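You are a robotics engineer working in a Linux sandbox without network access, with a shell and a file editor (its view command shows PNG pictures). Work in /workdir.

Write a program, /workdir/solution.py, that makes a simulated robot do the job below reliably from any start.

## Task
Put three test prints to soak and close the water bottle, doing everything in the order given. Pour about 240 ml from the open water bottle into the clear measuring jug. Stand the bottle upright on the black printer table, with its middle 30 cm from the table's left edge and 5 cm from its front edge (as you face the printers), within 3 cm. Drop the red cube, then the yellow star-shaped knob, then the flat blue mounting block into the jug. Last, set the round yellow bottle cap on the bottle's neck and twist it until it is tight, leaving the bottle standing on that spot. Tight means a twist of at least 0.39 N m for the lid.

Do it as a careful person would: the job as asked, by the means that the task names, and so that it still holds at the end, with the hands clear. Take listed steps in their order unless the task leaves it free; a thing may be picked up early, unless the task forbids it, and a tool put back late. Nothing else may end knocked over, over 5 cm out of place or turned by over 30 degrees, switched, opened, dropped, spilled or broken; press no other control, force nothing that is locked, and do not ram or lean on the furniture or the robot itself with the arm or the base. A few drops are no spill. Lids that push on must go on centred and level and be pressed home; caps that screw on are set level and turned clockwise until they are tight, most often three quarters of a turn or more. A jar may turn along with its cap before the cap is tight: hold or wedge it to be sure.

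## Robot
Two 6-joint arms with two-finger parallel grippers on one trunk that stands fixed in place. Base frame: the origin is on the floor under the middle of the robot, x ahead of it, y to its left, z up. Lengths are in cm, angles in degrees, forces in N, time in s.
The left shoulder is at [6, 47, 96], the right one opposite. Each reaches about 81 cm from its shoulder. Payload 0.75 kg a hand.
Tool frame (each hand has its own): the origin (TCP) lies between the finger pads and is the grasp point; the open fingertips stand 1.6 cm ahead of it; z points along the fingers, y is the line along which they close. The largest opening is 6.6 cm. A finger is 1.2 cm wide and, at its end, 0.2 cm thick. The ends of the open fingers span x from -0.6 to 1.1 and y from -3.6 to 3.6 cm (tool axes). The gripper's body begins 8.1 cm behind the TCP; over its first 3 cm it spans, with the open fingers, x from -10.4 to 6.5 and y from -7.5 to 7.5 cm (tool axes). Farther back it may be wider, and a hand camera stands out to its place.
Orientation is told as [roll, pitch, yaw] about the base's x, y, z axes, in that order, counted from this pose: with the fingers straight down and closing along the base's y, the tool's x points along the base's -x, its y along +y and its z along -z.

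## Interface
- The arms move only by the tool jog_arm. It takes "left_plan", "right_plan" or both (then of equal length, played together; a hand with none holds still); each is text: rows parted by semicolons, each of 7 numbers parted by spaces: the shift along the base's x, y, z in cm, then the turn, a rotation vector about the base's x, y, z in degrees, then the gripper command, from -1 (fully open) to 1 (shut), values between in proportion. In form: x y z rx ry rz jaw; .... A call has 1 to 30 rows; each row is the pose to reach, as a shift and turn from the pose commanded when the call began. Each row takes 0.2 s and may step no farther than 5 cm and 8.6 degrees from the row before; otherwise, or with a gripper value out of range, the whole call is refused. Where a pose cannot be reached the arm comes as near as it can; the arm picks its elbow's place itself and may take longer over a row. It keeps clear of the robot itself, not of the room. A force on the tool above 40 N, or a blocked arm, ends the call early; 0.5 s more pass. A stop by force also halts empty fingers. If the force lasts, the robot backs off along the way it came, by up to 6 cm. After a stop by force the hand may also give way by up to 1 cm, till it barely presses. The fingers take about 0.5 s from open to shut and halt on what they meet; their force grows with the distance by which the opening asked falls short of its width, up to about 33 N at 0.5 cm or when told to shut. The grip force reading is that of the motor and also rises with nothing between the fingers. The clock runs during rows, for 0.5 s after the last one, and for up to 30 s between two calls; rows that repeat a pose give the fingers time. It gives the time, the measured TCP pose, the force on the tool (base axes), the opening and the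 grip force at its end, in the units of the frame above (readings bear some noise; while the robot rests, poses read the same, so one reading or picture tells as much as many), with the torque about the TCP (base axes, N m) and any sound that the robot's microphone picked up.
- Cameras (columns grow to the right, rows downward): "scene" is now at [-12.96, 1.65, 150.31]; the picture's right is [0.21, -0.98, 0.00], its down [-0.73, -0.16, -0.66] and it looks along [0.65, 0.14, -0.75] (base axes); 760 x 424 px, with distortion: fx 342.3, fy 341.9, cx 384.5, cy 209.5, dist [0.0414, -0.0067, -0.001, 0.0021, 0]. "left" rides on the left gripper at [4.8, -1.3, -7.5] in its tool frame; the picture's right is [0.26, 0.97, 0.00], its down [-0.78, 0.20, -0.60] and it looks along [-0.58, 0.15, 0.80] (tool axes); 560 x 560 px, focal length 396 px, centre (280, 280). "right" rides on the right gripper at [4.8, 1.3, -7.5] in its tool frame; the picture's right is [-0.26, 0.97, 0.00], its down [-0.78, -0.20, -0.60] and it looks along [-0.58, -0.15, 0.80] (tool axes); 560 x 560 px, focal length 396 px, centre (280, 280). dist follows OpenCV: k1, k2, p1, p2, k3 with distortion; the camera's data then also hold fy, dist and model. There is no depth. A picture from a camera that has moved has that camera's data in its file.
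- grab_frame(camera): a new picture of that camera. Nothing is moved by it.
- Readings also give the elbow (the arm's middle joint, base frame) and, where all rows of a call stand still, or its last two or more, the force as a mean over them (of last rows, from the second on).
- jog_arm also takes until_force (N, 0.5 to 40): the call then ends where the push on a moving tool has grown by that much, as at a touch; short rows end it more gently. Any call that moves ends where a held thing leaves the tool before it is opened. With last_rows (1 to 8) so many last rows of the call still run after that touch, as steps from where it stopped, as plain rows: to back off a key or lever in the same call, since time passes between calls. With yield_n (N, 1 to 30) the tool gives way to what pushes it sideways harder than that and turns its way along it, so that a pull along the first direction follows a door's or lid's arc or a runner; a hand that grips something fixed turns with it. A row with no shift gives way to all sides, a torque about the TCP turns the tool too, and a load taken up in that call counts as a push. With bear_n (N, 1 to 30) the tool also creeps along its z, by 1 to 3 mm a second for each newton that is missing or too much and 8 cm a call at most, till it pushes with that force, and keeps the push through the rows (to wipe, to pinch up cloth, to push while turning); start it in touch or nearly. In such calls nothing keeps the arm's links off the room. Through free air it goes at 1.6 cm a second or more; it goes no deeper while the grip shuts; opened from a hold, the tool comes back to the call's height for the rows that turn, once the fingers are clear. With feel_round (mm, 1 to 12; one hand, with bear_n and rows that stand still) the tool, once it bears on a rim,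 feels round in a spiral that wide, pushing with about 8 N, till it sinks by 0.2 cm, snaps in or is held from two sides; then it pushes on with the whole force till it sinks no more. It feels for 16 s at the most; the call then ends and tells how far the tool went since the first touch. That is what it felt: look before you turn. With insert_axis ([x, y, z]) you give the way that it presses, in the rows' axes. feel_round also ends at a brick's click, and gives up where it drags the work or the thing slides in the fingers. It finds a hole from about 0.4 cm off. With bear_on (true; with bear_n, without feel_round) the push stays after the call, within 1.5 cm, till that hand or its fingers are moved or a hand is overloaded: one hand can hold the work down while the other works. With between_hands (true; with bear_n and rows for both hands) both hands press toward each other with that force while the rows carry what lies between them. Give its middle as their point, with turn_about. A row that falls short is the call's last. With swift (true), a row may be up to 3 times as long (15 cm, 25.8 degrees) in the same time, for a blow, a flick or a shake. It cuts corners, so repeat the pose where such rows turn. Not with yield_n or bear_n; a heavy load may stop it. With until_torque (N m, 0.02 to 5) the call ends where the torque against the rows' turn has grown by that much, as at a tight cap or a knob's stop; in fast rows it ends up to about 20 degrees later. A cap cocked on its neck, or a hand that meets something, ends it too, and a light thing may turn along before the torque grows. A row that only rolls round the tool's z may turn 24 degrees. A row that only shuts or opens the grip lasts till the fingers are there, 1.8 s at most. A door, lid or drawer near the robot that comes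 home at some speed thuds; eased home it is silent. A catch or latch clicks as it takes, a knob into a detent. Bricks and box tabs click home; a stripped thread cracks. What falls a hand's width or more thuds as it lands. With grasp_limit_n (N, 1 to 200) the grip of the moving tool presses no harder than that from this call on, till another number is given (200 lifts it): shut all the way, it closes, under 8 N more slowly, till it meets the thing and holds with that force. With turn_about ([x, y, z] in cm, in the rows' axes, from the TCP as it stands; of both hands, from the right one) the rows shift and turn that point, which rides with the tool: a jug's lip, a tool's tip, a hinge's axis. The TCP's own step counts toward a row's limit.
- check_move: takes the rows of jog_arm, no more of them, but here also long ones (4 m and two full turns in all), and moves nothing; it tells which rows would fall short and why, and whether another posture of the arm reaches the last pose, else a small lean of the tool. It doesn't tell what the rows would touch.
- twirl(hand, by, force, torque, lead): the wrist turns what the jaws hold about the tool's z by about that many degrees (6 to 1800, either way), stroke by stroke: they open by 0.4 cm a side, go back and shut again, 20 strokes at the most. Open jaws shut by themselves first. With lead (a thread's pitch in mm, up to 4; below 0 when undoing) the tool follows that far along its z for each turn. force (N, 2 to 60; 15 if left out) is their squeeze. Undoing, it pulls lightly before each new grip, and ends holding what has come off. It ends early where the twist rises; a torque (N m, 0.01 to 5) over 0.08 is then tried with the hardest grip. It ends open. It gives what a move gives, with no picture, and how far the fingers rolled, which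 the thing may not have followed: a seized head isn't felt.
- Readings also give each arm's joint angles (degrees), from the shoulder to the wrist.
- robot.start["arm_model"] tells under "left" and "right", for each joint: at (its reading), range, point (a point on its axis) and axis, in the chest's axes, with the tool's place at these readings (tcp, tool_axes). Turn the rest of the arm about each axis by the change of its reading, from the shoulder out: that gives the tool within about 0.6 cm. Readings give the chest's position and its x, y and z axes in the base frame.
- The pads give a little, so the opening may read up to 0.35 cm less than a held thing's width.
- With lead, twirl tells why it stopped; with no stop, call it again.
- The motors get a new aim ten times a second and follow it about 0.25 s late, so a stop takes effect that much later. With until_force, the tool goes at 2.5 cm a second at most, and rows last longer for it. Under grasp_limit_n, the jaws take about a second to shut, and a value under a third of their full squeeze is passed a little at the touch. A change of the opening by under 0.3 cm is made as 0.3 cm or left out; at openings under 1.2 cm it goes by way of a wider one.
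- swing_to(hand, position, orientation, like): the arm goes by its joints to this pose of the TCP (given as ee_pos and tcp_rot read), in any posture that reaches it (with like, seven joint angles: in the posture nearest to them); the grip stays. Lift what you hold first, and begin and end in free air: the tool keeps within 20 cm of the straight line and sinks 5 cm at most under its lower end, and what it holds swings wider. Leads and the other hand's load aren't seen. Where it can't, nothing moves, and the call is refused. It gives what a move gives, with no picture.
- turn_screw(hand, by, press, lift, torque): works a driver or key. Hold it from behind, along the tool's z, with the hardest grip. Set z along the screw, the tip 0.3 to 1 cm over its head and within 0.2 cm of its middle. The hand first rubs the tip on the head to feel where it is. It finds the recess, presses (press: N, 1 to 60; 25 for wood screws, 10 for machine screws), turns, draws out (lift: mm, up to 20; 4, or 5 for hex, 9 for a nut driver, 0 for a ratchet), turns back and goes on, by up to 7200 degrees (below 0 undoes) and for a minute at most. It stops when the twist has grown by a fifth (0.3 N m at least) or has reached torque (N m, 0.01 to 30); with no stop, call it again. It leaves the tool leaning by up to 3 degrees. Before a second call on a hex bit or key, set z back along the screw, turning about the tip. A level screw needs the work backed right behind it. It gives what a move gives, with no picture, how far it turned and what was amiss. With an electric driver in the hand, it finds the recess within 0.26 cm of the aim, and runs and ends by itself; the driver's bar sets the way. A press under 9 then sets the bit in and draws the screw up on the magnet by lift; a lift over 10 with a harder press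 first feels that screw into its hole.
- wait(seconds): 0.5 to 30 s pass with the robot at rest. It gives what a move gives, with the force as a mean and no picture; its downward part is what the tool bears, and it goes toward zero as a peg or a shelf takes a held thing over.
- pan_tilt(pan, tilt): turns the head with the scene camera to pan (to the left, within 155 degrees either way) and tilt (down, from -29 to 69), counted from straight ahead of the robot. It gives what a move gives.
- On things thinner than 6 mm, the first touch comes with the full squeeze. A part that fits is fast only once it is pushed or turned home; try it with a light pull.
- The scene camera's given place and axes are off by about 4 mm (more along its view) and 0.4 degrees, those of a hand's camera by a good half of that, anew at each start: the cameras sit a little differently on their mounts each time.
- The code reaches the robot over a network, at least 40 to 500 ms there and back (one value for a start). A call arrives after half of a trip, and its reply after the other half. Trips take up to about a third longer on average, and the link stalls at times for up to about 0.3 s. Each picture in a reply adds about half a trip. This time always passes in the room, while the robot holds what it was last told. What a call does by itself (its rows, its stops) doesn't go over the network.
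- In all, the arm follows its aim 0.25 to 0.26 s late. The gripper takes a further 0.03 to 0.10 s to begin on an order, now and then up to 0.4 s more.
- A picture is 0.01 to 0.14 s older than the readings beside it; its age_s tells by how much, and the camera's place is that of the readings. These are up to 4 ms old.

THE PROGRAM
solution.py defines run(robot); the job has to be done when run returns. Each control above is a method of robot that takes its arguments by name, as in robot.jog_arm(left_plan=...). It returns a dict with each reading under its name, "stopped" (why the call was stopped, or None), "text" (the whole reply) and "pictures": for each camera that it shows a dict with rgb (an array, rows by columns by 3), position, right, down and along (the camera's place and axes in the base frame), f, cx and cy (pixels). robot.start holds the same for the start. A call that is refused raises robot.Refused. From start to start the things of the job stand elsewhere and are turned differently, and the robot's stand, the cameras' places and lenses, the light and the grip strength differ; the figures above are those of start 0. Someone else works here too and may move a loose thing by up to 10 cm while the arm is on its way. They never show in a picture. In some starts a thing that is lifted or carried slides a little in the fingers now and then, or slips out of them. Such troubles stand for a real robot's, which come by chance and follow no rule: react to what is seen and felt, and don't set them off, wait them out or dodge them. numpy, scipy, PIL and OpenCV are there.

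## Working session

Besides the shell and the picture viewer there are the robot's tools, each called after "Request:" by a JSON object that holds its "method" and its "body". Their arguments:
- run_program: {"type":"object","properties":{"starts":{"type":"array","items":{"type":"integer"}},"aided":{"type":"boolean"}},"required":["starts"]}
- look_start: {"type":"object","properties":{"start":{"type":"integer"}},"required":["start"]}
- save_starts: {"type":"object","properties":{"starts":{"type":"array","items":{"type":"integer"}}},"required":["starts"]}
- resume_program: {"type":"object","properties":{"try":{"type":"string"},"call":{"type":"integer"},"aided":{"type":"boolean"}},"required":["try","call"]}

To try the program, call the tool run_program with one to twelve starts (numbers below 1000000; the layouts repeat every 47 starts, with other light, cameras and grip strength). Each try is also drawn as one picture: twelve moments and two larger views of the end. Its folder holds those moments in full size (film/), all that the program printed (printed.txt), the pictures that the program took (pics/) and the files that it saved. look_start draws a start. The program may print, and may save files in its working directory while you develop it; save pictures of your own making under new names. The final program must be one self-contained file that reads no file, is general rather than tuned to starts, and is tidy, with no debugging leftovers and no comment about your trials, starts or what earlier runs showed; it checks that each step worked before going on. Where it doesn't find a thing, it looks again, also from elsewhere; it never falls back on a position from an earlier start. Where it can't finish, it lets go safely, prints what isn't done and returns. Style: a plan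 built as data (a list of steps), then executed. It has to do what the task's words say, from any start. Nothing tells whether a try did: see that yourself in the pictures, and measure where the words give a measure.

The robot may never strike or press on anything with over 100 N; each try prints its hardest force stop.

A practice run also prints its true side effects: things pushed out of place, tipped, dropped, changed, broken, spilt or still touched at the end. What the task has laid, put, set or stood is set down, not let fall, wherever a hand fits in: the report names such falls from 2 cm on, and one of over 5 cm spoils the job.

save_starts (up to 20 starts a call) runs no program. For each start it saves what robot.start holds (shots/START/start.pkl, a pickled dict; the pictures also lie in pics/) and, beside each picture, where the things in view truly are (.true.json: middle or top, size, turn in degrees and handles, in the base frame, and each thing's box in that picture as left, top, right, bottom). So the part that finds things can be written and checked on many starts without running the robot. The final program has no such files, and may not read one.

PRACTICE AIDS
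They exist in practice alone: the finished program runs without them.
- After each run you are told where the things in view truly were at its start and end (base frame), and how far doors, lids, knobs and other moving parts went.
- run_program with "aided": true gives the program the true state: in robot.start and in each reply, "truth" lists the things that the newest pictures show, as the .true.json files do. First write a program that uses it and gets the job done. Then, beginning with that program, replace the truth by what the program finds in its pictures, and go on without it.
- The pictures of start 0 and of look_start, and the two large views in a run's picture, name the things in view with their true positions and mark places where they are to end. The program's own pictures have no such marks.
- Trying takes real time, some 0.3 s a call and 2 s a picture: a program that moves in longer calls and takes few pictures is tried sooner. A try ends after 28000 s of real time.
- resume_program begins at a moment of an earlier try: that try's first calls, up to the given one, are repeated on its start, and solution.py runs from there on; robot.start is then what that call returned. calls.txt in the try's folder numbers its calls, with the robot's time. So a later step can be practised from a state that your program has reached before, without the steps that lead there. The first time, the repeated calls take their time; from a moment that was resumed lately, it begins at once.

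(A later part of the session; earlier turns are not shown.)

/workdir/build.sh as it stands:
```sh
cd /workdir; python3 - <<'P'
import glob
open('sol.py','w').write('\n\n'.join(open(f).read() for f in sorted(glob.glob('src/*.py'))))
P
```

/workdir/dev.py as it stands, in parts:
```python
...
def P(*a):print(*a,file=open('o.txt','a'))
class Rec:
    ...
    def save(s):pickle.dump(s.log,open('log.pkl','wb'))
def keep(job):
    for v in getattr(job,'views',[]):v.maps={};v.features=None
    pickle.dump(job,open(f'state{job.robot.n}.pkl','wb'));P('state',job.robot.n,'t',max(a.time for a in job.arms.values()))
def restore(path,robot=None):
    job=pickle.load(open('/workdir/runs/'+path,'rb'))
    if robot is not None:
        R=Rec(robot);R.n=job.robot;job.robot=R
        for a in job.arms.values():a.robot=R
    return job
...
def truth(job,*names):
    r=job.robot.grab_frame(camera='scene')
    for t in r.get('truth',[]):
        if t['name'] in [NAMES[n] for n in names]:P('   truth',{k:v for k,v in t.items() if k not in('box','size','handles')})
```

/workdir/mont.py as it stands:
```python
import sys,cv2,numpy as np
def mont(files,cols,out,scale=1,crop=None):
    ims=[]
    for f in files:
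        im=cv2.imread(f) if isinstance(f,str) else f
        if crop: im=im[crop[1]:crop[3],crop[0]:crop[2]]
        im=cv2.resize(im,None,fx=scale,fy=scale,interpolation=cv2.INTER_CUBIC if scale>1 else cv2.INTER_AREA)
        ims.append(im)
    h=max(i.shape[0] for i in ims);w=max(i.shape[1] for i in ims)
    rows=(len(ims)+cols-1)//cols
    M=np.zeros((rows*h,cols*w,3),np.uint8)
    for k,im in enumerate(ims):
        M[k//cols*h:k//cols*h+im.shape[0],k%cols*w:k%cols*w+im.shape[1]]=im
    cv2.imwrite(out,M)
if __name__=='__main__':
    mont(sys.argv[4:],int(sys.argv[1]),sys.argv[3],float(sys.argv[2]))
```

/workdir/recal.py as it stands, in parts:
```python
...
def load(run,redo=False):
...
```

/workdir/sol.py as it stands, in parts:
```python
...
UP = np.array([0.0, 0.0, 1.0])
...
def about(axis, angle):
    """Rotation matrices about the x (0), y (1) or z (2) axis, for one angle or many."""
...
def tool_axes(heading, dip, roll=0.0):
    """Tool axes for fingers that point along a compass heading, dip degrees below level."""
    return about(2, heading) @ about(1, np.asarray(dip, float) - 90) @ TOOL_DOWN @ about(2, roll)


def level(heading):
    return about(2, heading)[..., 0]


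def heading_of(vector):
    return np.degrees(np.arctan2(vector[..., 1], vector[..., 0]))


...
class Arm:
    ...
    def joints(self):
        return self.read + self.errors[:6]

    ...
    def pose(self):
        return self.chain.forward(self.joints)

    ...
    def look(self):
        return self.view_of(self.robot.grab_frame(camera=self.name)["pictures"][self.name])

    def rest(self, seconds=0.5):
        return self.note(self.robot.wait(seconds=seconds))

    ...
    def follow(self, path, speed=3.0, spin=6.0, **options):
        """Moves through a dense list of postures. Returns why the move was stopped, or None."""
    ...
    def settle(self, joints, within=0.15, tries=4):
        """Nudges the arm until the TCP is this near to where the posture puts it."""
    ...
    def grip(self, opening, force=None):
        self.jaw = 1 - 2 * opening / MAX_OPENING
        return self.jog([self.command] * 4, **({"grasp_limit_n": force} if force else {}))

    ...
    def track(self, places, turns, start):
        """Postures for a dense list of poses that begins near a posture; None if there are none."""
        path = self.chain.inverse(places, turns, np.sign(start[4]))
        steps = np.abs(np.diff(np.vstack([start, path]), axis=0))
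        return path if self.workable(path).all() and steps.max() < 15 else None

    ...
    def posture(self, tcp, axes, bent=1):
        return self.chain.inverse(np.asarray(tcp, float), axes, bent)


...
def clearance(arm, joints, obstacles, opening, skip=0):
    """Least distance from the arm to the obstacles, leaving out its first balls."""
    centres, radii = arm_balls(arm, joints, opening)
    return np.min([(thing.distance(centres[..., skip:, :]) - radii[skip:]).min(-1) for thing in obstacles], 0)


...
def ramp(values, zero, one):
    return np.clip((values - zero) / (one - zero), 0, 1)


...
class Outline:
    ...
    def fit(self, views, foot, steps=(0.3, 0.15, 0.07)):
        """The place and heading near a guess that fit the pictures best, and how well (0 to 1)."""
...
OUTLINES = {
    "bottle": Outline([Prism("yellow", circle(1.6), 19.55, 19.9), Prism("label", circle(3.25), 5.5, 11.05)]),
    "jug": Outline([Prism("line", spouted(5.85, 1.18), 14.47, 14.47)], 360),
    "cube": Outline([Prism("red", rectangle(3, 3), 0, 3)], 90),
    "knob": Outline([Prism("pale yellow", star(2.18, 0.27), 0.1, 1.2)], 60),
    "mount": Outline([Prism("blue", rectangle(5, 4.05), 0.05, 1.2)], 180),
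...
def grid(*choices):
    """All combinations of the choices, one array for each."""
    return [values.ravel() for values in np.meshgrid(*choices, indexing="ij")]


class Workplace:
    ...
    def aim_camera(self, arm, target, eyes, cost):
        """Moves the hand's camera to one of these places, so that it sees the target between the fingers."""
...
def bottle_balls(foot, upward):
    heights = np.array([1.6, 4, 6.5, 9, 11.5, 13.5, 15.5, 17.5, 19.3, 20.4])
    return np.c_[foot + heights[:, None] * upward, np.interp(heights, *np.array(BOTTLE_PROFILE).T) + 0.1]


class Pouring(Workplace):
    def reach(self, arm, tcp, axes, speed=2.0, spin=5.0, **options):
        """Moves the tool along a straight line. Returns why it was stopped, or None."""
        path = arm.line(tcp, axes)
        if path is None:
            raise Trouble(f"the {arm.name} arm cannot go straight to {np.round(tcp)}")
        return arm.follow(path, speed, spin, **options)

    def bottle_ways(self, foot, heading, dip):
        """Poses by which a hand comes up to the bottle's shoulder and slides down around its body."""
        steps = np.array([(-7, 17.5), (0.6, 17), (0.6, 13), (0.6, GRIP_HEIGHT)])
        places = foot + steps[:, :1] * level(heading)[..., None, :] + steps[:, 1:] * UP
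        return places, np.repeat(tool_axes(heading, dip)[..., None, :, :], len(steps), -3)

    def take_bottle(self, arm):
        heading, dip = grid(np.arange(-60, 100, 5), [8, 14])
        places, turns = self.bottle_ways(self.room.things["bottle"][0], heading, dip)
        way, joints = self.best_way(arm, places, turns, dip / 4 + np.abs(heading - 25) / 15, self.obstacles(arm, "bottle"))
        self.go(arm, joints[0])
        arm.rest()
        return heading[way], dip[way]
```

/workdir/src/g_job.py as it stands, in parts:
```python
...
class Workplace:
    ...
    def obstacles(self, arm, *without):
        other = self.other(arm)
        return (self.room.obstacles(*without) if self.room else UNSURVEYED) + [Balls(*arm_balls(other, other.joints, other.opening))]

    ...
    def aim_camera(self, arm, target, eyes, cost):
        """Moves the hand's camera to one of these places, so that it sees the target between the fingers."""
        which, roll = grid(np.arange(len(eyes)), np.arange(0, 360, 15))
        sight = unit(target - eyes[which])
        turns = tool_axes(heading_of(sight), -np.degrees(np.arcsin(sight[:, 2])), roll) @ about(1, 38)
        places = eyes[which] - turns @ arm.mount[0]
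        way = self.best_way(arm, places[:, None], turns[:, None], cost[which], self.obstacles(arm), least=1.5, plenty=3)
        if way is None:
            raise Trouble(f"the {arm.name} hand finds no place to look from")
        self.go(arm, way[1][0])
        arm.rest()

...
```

```bash
cd /workdir && cat > solution.py <<'P'
import sys
sys.path.insert(0,'/workdir')
from dev import *
def run(robot):
    J=restore('012_start2/state55.pkl',robot);J.__class__=Pouring
    a=J.right;room=J.room;V=[]
    jug=room.things['jug'][0]
    hd,el=grid(np.arange(90,200,10),[15,25,35])
    eyes=jug+3*UP+20*(level(hd)*np.cos(np.radians(el))[:,None]+UP*np.sin(np.radians(el))[:,None])
    J.aim_camera(J.left,jug+5*UP,eyes,np.abs(hd-130)/10+np.abs(el-25)/3);V.append(J.left.look());P('left eye',V[-1].place-jug,J.left.joints)
    h,d=J.take_bottle(a);P(h,d,a.joints);V.append(a.look())
    f,_,q=OUTLINES['bottle'].fit(V[-1:],room.things['bottle'][0]);P('refit',f-room.things['bottle'][0],q)
    pl,tu=J.bottle_ways(f,np.array(h),np.array(d))
    P(J.reach(a,pl[1],tu[1]));P(a.settle(a.posture(pl[1],tu[1],np.sign(a.joints[4]))),a.pose[0]-pl[1]);V.append(a.look());P(a.force)
    P(J.reach(a,pl[3],tu[3],1.0));P(a.pose[0]-pl[3],a.force);V.append(a.look());truth(J,'bottle')
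    a.grip(0);P('open',a.opening,a.force);V.append(a.look());truth(J,'bottle');keep(J)
    P(J.reach(a,pl[3]+13*UP,tu[3],1.5));a.rest();P(a.pose[0]-pl[3],a.force,a.opening,a.command-a.read);V.append(a.look());truth(J,'bottle');V.append(J.left.look())
    keep(J);pickle.dump(V,open('V.pkl','wb'));J.robot.save()
P
```

```text
(no output)
```

Request:
{"method": "resume_program", "body": {"try": "012_start2", "call": 55, "aided": true}}

```text
start 2: the program ran to its end; ended at 138 s after 21 calls; force stops 0; side effects: water bottle is still touched; picture: runs/013_start2/film.png
truly, at the start (base frame, cm): water bottle middle [43.4, -3.1, 86.6], turned 163.0 degrees; measuring jug middle [37.0, 14.5, 83.2], turned -7.0 degrees; printer table top [40.0, 3.0, 76.0], turned -90.0 degrees; printed cube middle [32.6, 3.4, 77.5], turned 98.0 degrees; printed knob middle [44.0, -11.0, 77.3], turned -90.0 degrees; printed mount middle [44.0, -18.0, 77.0], turned -90.0 degrees; lid middle [33.0, -4.0, 76.6], turned -90.0 degrees; belt tension knob middle [48.7, 1.0, 81.6], turned to 150.0 degrees (shut 0.0, open 180.0); printed bracket middle [35.1, -18.8, 77.0], turned 2.0 degrees; blue mount brass insert middle [44.0, -18.0, 78.3], slid to -0.0 (shut 0.0, open 0.6); printed fan cover middle [39.3, -26.3, 77.3], turned -85.0 degrees; data cable middle [51.8, 2.2, 78.5]; filament scrap middle [47.7, -19.1, 76.2], turned -70.0 degrees
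truly, at the end (base frame, cm): water bottle middle [43.7, -3.0, 97.9], turned 164.0 degrees; measuring jug middle [37.0, 14.5, 83.2], turned -7.0 degrees; printer table top [40.0, 3.0, 76.0], turned -90.0 degrees; printed cube middle [32.6, 3.4, 77.5], turned 98.0 degrees; printed knob middle [44.0, -11.0, 77.3], turned -90.0 degrees; printed mount middle [44.0, -18.0, 77.0], turned -90.0 degrees; belt tension knob middle [48.7, 1.0, 81.6], turned to 150.0 degrees (shut 0.0, open 180.0); data cable middle [51.8, 2.2, 78.5]; lid middle [33.0, -4.0, 76.6], turned -90.0 degrees; small build plate middle [63.9, 0.2, 85.4], turned -90.0 degrees; small printer bed middle [64.7, 0.2, 84.8], slid to 0.0 (shut 0.0, open 19.0); printed bracket middle [35.1, -18.8, 77.0], turned 2.0 degrees; motor cable middle [62.9, 15.1, 82.9]; small printer head middle [72.9, -12.2, 93.9], slid to -0.0 (shut -22.0, open 0.0); printed fan cover middle [39.3, -26.3, 77.3], turned -85.0 degrees; filament scrap middle [55.2, -26.1, 76.5], turned -10.0 degrees
truly, parts that move: belt tension knob turns from 0 (shut) to 180 (open) degrees: 150 at the start, 150 to 150 on the way, 150 at the end; blue mount brass insert slides from 0 (shut) to 6 (open) mm: -0 at the start, -0 to -0 on the way, -0 at the end; camera light button slides from 0 (shut) to 2 (open) mm: -0 at the start, -0 to -0 on the way, -0 at the end; small printer park key slides from 0 (shut) to 2 (open) mm: -0 at the start, -0 to -0 on the way, -0 at the end; small printer heat key slides from 0 (shut) to 2 (open) mm: -0 at the start, -0 to -0 on the way, -0 at the end; small printer print key slides from 0 (shut) to 2 (open) mm: -0 at the start, -0 to -0 on the way, -0 at the end; small printer bed slides from 0 (shut) to 190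 (open) mm: 0 at the start, 0 to 0 on the way, 0 at the end; small printer head slides from -220 (shut) to 0 (open) mm: -0 at the start, -0 to -0 on the way, -0 at the end
```

```bash
cd /workdir && cat runs/013_start2/o.txt; cat > sv.py <<'P'
import sys
from dev import *
from mont import mont
V=pickle.load(open('runs/'+sys.argv[1]+'/V.pkl','rb'))
if len(sys.argv)>4:V=[V[i] for i in eval(sys.argv[4])]
mont([v.rgb[...,::-1] for v in V],int(sys.argv[2]),'v/a.png',float(sys.argv[3]))
P
python3 sv.py 013_start2 4 0.8
```

```text
left eye [-10.64  16.44  11.34] [ 19.27  15.12 139.41  76.13  47.71 -77.66]
25 8 [  68.81   24.01  123.27 -130.73   56.38  154.89]
refit [-0.46 -0.15  0.  ] 0.4254364955056574
None
0.12328949910817855 [ 0.08 -0.02 -0.09]
[ 0.9 -1.9 -7.5]
None
[-0.24  0.06  0.33] [-5.3 -9.1  8.3]
   truth {'name': 'water bottle', 'centre': [43.4, -3.1, 86.6], 'yaw': 163.0, 'tilt': 0, 'foot_top_z': [76.0, 97.3]}
open 5.42 [-5.1 -8.3  5.5]
   truth {'name': 'water bottle', 'centre': [43.4, -3.1, 86.7], 'yaw': 164.0, 'tilt': 0, 'foot_top_z': [76.0, 97.3]}
state 71 t 130.5
None
[ 0.08  0.12 11.47] [ -0.2   2.9 -14.9] 5.42 [ 0.27 -2.11 -1.81  1.5   0.45 -1.23]
   truth {'name': 'water bottle', 'centre': [43.7, -3.0, 97.9], 'yaw': 164.0, 'tilt': 2, 'foot_top_z': [87.1, 108.6]}
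state 76 t 135.8
```

View /workdir/v/a.png

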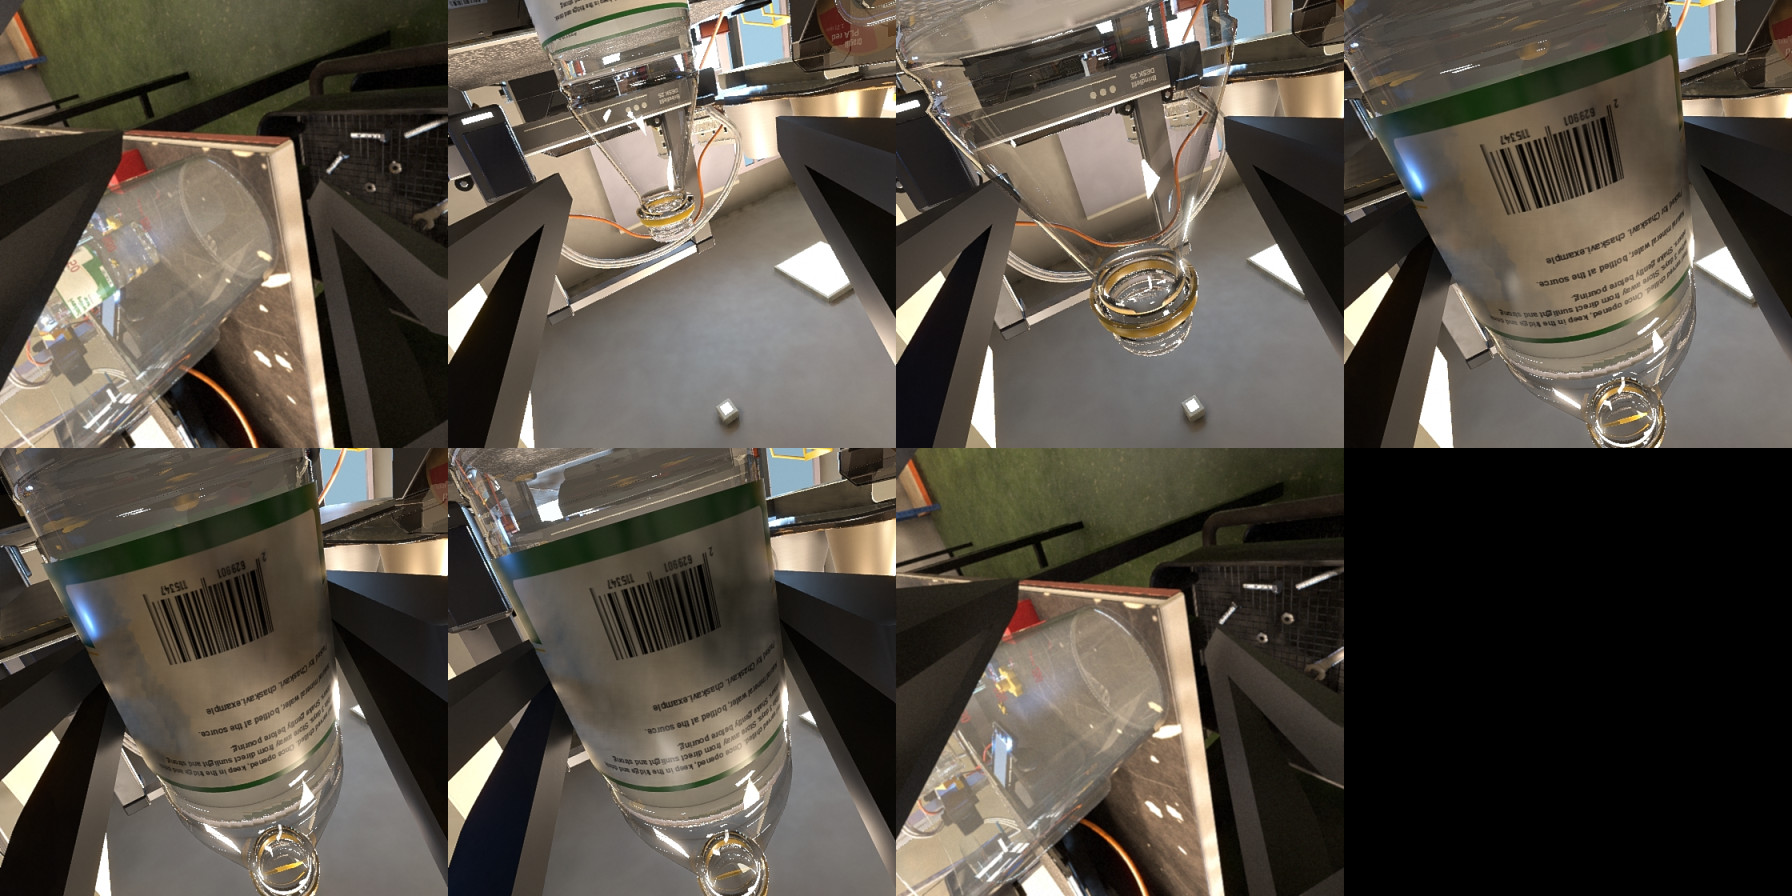

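```bash
cd /workdir && python3 - <<'P'
s=open('src/g_job.py').read()
s=s.replace('''        turns = tool_axes(heading_of(sight), -np.degrees(np.arcsin(sight[:, 2])), roll) @ about(1, 38)
''','''        turns = tool_axes(heading_of(sight), -np.degrees(np.arcsin(sight[:, 2])), roll) @ about(0, -15) @ arm.mount[1].T
''')
open('src/g_job.py','w').write(s)
P
sh build.sh; cat > solution.py <<'P'
import sys
sys.path.insert(0,'/workdir')
from dev import *
def run(robot):
    J0=restore('013_start2/state71.pkl');tcp,ax=J0.right.pose
    ft=ax.T@(J0.room.things['bottle'][0]-tcp);ft[1]=0;ut=ax.T@UP;P(ft,ut)
    J=restore('013_start2/state76.pkl',robot)
    a=J.right;room=J.room;V=[];a.load=bottle_balls(ft,ut);del room.things['bottle']
    jug=room.things['jug'][0]
    a.grip(0,20);P('open',a.opening)
    hd,el=grid(np.arange(90,200,10),[5,10,15,25,35])
    eyes=jug+3*UP+19*(level(hd)*np.cos(np.radians(el))[:,None]+UP*np.sin(np.radians(el))[:,None])
    J.aim_camera(J.left,jug+4*UP,eyes,np.abs(hd-130)/10+np.abs(el-10)/3);V.append(J.left.look());P('left eye',V[-1].place-jug,J.left.joints)
    H=10
    def pose(t):
        t=np.asarray(t,float)
        return jug-(13+3*ramp(t,60,0))[...,None]*level(H+90)+1.2*level(H)+(18.7+4*ramp(t,70,30))[...,None]*UP,tool_axes(H,8,-t)
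    J.reach(a,*pose(0));P(a.joints)
    path=a.track(*pose(np.arange(1,71,1.)),a.joints);P(clearance(a,path[::5],J.obstacles(a),6))
    a.follow(path,2,5);P(a.settle(path[-1],0.3))
    def info():
        tcp,ax=a.pose;up=ax@ut;P('t',a.time,'tilt',np.degrees(np.arccos(up[2])),'mouth',tcp+ax@ft+21.3*up-jug,a.force,a.torque,J.robot.log[-1][2]['text'][-150:] if 'sound' in J.robot.log[-1][2]['text'] else '');truth(J,'bottle','jug')
    info();keep(J)
    for t in (76,80,83,86,88,90):
        a.follow(a.track(*pose([t]),a.joints),1,1);a.rest(1);V.append(J.left.look());V.append(a.look());info();a.rest(4);V.append(J.left.look())
    path=a.track(*pose(np.arange(89,-1,-1.)),a.joints);a.follow(path,2,5);a.rest();V.append(J.left.look());V.append(a.look());info()
    keep(J);pickle.dump(V,open('V.pkl','wb'));J.robot.save()
P
```

```text
(no output)
```

Request:
{"method": "resume_program", "body": {"try": "013_start2", "call": 76, "aided": true}}

```text
start 2: the program ran to its end; ended at 223 s after 54 calls; force stops 0; side effects: water bottle is still touched; picture: runs/014_start2/film.png
truly, at the start (base frame, cm): water bottle middle [43.4, -3.1, 86.6], turned 163.0 degrees; measuring jug middle [37.0, 14.5, 83.2], turned -7.0 degrees; printer table top [40.0, 3.0, 76.0], turned -90.0 degrees; printed cube middle [32.6, 3.4, 77.5], turned 98.0 degrees; printed knob middle [44.0, -11.0, 77.3], turned -90.0 degrees; printed mount middle [44.0, -18.0, 77.0], turned -90.0 degrees; lid middle [33.0, -4.0, 76.6], turned -90.0 degrees; belt tension knob middle [48.7, 1.0, 81.6], turned to 150.0 degrees (shut 0.0, open 180.0); printed bracket middle [35.1, -18.8, 77.0], turned 2.0 degrees; blue mount brass insert middle [44.0, -18.0, 78.3], slid to -0.0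 (shut 0.0, open 0.6); printed fan cover middle [39.3, -26.3, 77.3], turned -85.0 degrees; data cable middle [51.8, 2.2, 78.5]; filament scrap middle [47.7, -19.1, 76.2], turned -70.0 degrees
truly, at the end (base frame, cm): water bottle middle [39.3, -0.8, 98.6], turned 148.0 degrees; measuring jug middle [37.0, 14.5, 83.2], turned -7.0 degrees; printer table top [40.0, 3.0, 76.0], turned -90.0 degrees; printed cube middle [32.6, 3.4, 77.5], turned 98.0 degrees; printed knob middle [44.0, -11.0, 77.3], turned -90.0 degrees; printed mount middle [44.0, -18.0, 77.0], turned -90.0 degrees; belt tension knob middle [48.7, 1.0, 81.6], turned to 150.0 degrees (shut 0.0, open 180.0); lid middle [33.0, -4.0, 76.6], turned -90.0 degrees; data cable middle [51.8, 2.2, 78.5]; small build plate middle [63.9, 0.2, 85.4], turned -90.0 degrees; printed bracket middle [35.1, -18.8, 77.0], turned 2.0 degrees; small printer bed middle [64.7, 0.2, 84.8], slid to 0.0 (shut 0.0, open 19.0); motor cable middle [62.9, 15.1, 82.9]; printed fan cover middle [39.3, -26.3, 77.3], turned -85.0 degrees; small printer head middle [72.9, -12.2, 93.9], slid to -0.0 (shut -22.0, open 0.0); filament scrap middle [55.2, -26.1, 76.5], turned -10.0 degrees
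truly, parts that move: belt tension knob turns from 0 (shut) to 180 (open) degrees: 150 at the start, 150 to 150 on the way, 150 at the end; blue mount brass insert slides from 0 (shut) to 6 (open) mm: -0 at the start, -0 to -0 on the way, -0 at the end; small printer print key slides from 0 (shut) to 2 (open) mm: -0 at the start, -0 to -0 on the way, -0 at the end; small printer heat key slides from 0 (shut) to 2 (open) mm: -0 at the start, -0 to -0 on the way, -0 at the end; small printer bed slides from 0 (shut) to 190 (open) mm: 0 at the start, 0 to 0 on the way, 0 at the end; small printer head slides from -220 (shut) to 0 (open) mm: -0 at the start, -0 to -0 on the way, -0 at the end; small printer gantry slides from -16 (shut) to 200 (open) mm: -0 at the start, -0 to -0 on the way, -0 at the end
```

```bash
cd /workdir && cat runs/014_start2/o.txt; python3 sv.py 014_start2 4 0.85 "[0,1,3,4,6,7,9,10,12,15,18,19]"; python3 - <<'P'
import pickle
L=pickle.load(open('/workdir/runs/014_start2/log.pkl','rb'))
for n,k,r in L[-14:-8]:print(n,r['text'][:200].replace('\n','|'),'...',r['text'][-200:].replace('\n','|'))
print(L[-1][2].keys());print([t for t in L[-1][2]['truth'] if 'jug' in t['name'] or 'water' in t['name']])
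P
```

```text
[9.53 0.   1.2 ] [-0.99  0.   -0.12]
open 5.52
left eye [-9.94 16.49  6.16] [   8.57   43.8   139.89  106.81   84.1  -105.72]
[ 72.06  29.38  95.58 -99.58  62.59 125.55]
[6.92 7.36 7.41 7.1  6.83 6.59 6.33 5.77 5.25 4.83 4.39 4.02 3.81 3.75]
0.12432973262356392
t 150.3 tilt 69.12632274309225 mouth [ 0.73 -1.95 22.72] [ 0.3 -2.5  1.8] [0.11 0.26 0.25] 
   truth {'name': 'water bottle', 'centre': [38.8, 2.4, 94.7], 'yaw': -175.0, 'tilt': 69, 'foot_top_z': [86.6, 102.7]}
   truth {'name': 'measuring jug', 'centre': [37.0, 14.5, 83.2], 'yaw': -7.0, 'tilt': 0, 'foot_top_z': [76.0, 90.5]}
state 83 t 150.3
t 155.3 tilt 75.61214831566156 mouth [ 0.5  -1.84 21.38] [-1.  -4.6  1. ] [ 0.2   0.19 -0.1 ] 
   truth {'name': 'water bottle', 'centre': [38.8, 2.2, 94.6], 'yaw': -169.0, 'tilt': 75, 'foot_top_z': [87.5, 101.7]}
   truth {'name': 'measuring jug', 'centre': [37.0, 14.5, 83.2], 'yaw': -7.0, 'tilt': 0, 'foot_top_z': [76.0, 90.5]}
t 166.0 tilt 78.92903774518464 mouth [ 0.36 -1.42 21.14] [ -1.2 -10.4   1.5] [0.17 0.39 0.19] 
   truth {'name': 'water bottle', 'centre': [38.8, 2.6, 95.0], 'yaw': -166.0, 'tilt': 78, 'foot_top_z': [88.4, 101.6]}
   truth {'name': 'measuring jug', 'centre': [37.0, 14.5, 83.2], 'yaw': -7.0, 'tilt': 0, 'foot_top_z': [76.0, 90.5]}
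t 176.7 tilt 82.58041395963564 mouth [ 0.19 -1.53 19.83] [  3.7  12.3 -10.4] [ 0.09 -0.14 -0.16] 
   truth {'name': 'water bottle', 'centre': [38.6, 2.3, 94.4], 'yaw': -163.0, 'tilt': 82, 'foot_top_z': [88.4, 100.3]}
   truth {'name': 'measuring jug', 'centre': [37.0, 14.5, 83.2], 'yaw': -7.0, 'tilt': 0, 'foot_top_z': [76.0, 90.5]}
t 187.2 tilt 85.27487122501971 mouth [ 0.23 -1.28 19.84] [ 0.   4.6 -8.8] [ 0.14 -0.02 -0.34] 
   truth {'name': 'water bottle', 'centre': [38.9, 2.6, 95.0], 'yaw': -160.0, 'tilt': 84, 'foot_top_z': [89.5, 100.5]}
   truth {'name': 'measuring jug', 'centre': [37.0, 14.5, 83.2], 'yaw': -7.0, 'tilt': 0, 'foot_top_z': [76.0, 90.5]}
t 197.7 tilt 87.31017653394737 mouth [-0.   -1.61 19.24] [ 0.6 -1.9  1.6] [0.09 0.18 0.36] 
   truth {'name': 'water bottle', 'centre': [38.6, 2.2, 94.7], 'yaw': -160.0, 'tilt': 86, 'foot_top_z': [89.6, 99.8]}
   truth {'name': 'measuring jug', 'centre': [37.0, 14.5, 83.2], 'yaw': -7.0, 'tilt': 0, 'foot_top_z': [76.0, 90.5]}
t 208.0 tilt 89.06971621420449 mouth [ 0.09 -1.16 19.07] [-3.8 -9.3  2.3] [ 0.09 -0.03 -0.35] 
   truth {'name': 'water bottle', 'centre': [38.8, 2.7, 94.9], 'yaw': -157.0, 'tilt': 88, 'foot_top_z': [90.1, 99.7]}
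   truth {'name': 'measuring jug', 'centre': [37.0, 14.5, 83.2], 'yaw': -7.0, 'tilt': 0, 'foot_top_z': [76.0, 90.5]}
t 221.0 tilt 1.341388032945942 mouth [  3.76 -15.14  33.92] [  5.1  16.7 -10.9] [-0.01 -0.07  0.06] 
   truth {'name': 'water bottle', 'centre': [39.3, -0.8, 98.6], 'yaw': 148.0, 'tilt': 7, 'foot_top_z': [87.5, 109.8]}
   truth {'name': 'measuring jug', 'centre': [37.0, 14.5, 83.2], 'yaw': -7.0, 'tilt': 0, 'foot_top_z': [76.0, 90.5]}
state 130 t 221.0
wait time_s: 204.0|left_ee_pos: [29.85, 23.72, 80.36]|left_tcp_rot: [-81.4, -7.7, 3.4]|left_contact_force: [-0.3, -0.4, 1.4]|left_mean force: [0.24, -0.06, 2.15]|left_wrist_torque: [-0.05, -0.02, 0.01]|lef ... .2, 39.1, 0.0, 88.0, -98.1, 64.6, 43.4]|right_elbow: [12.8, -24.5, 115.5]|chest position: [0.02, 0.0, 96.01]|chest axes: [[1.0, 0.0, 0.0], [0.0, 1.0, 0.0], [0.0, 0.0, 1.0]]|head pan, tilt: [0.1, 49.9]
grab_frame taken ... taken
jog_arm time_s: 206.2|left_ee_pos: [29.85, 23.72, 80.36]|left_tcp_rot: [-81.4, -7.7, 3.4]|left_contact_force: [-0.7, -0.2, 1.4]|left_wrist_torque: [0.0, -0.05, 0.0]|left_width: 6.59|left_finger_force: 0.0|lef ...  115.41]|right joints allow a turn about the tool's z of: [130.0, -210.0]|chest position: [0.02, 0.0, 96.01]|chest axes: [[1.0, 0.0, 0.0], [0.0, 1.0, 0.0], [0.0, 0.0, 1.0]]|head pan, tilt: [0.1, 49.9]
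wait time_s: 208.0|left_ee_pos: [29.85, 23.72, 80.36]|left_tcp_rot: [-81.4, -7.7, 3.4]|left_contact_force: [-0.8, 0.3, 2.1]|left_mean force: [0.36, 0.04, 1.77]|left_wrist_torque: [-0.04, 0.02, -0.03]|left_ ... , 39.4, 0.0, 87.0, -98.7, 63.9, 41.4]|right_elbow: [12.9, -24.42, 115.41]|chest position: [0.02, 0.0, 96.01]|chest axes: [[1.0, 0.0, 0.0], [0.0, 1.0, 0.0], [0.0, 0.0, 1.0]]|head pan, tilt: [0.1, 49.9]
grab_frame taken ... taken
grab_frame taken ... taken
dict_keys(['stopped', 'text', 'taken', 'truth'])
[{'name': 'water bottle', 'centre': [39.3, -0.8, 98.6], 'size': [6.4, 6.4, 21.3], 'yaw': 148.0, 'tilt': 7, 'foot_top_z': [87.5, 109.8]}, {'name': 'measuring jug', 'centre': [37.0, 14.5, 83.2], 'size': [17.3, 12.0, 14.5], 'yaw': -7.0, 'tilt': 0, 'foot_top_z': [76.0, 90.5], 'handles': [[45.0, 13.5, 84.0]]}]
```

View /workdir/v/a.png

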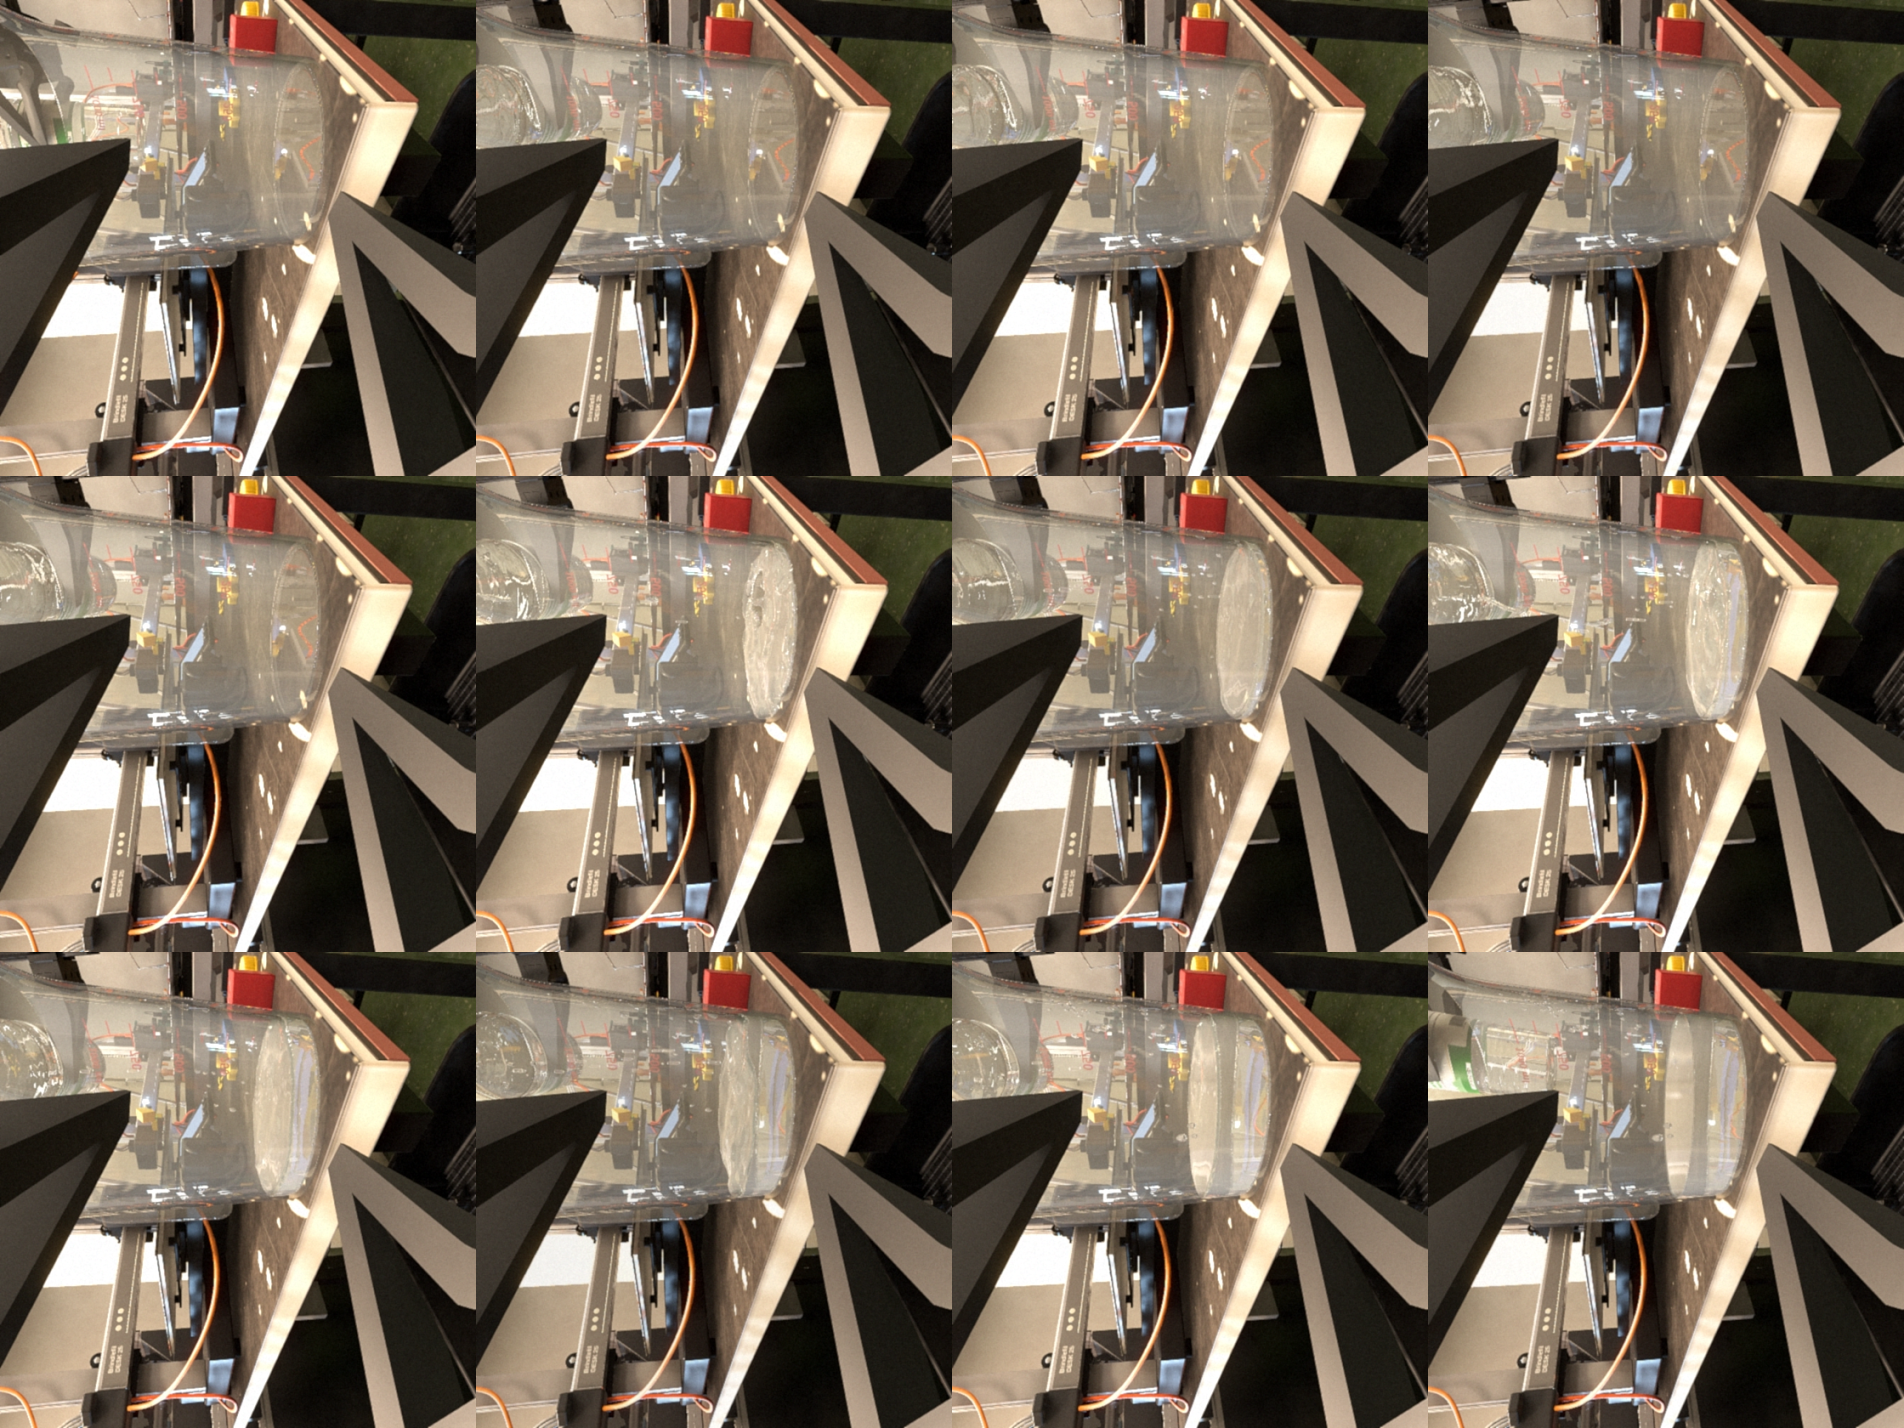

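```bash
cd /workdir && python3 sv.py 014_start2 4 0.85 "[2,5,8,11,14,17,20]"
```

```text
(no output)
```

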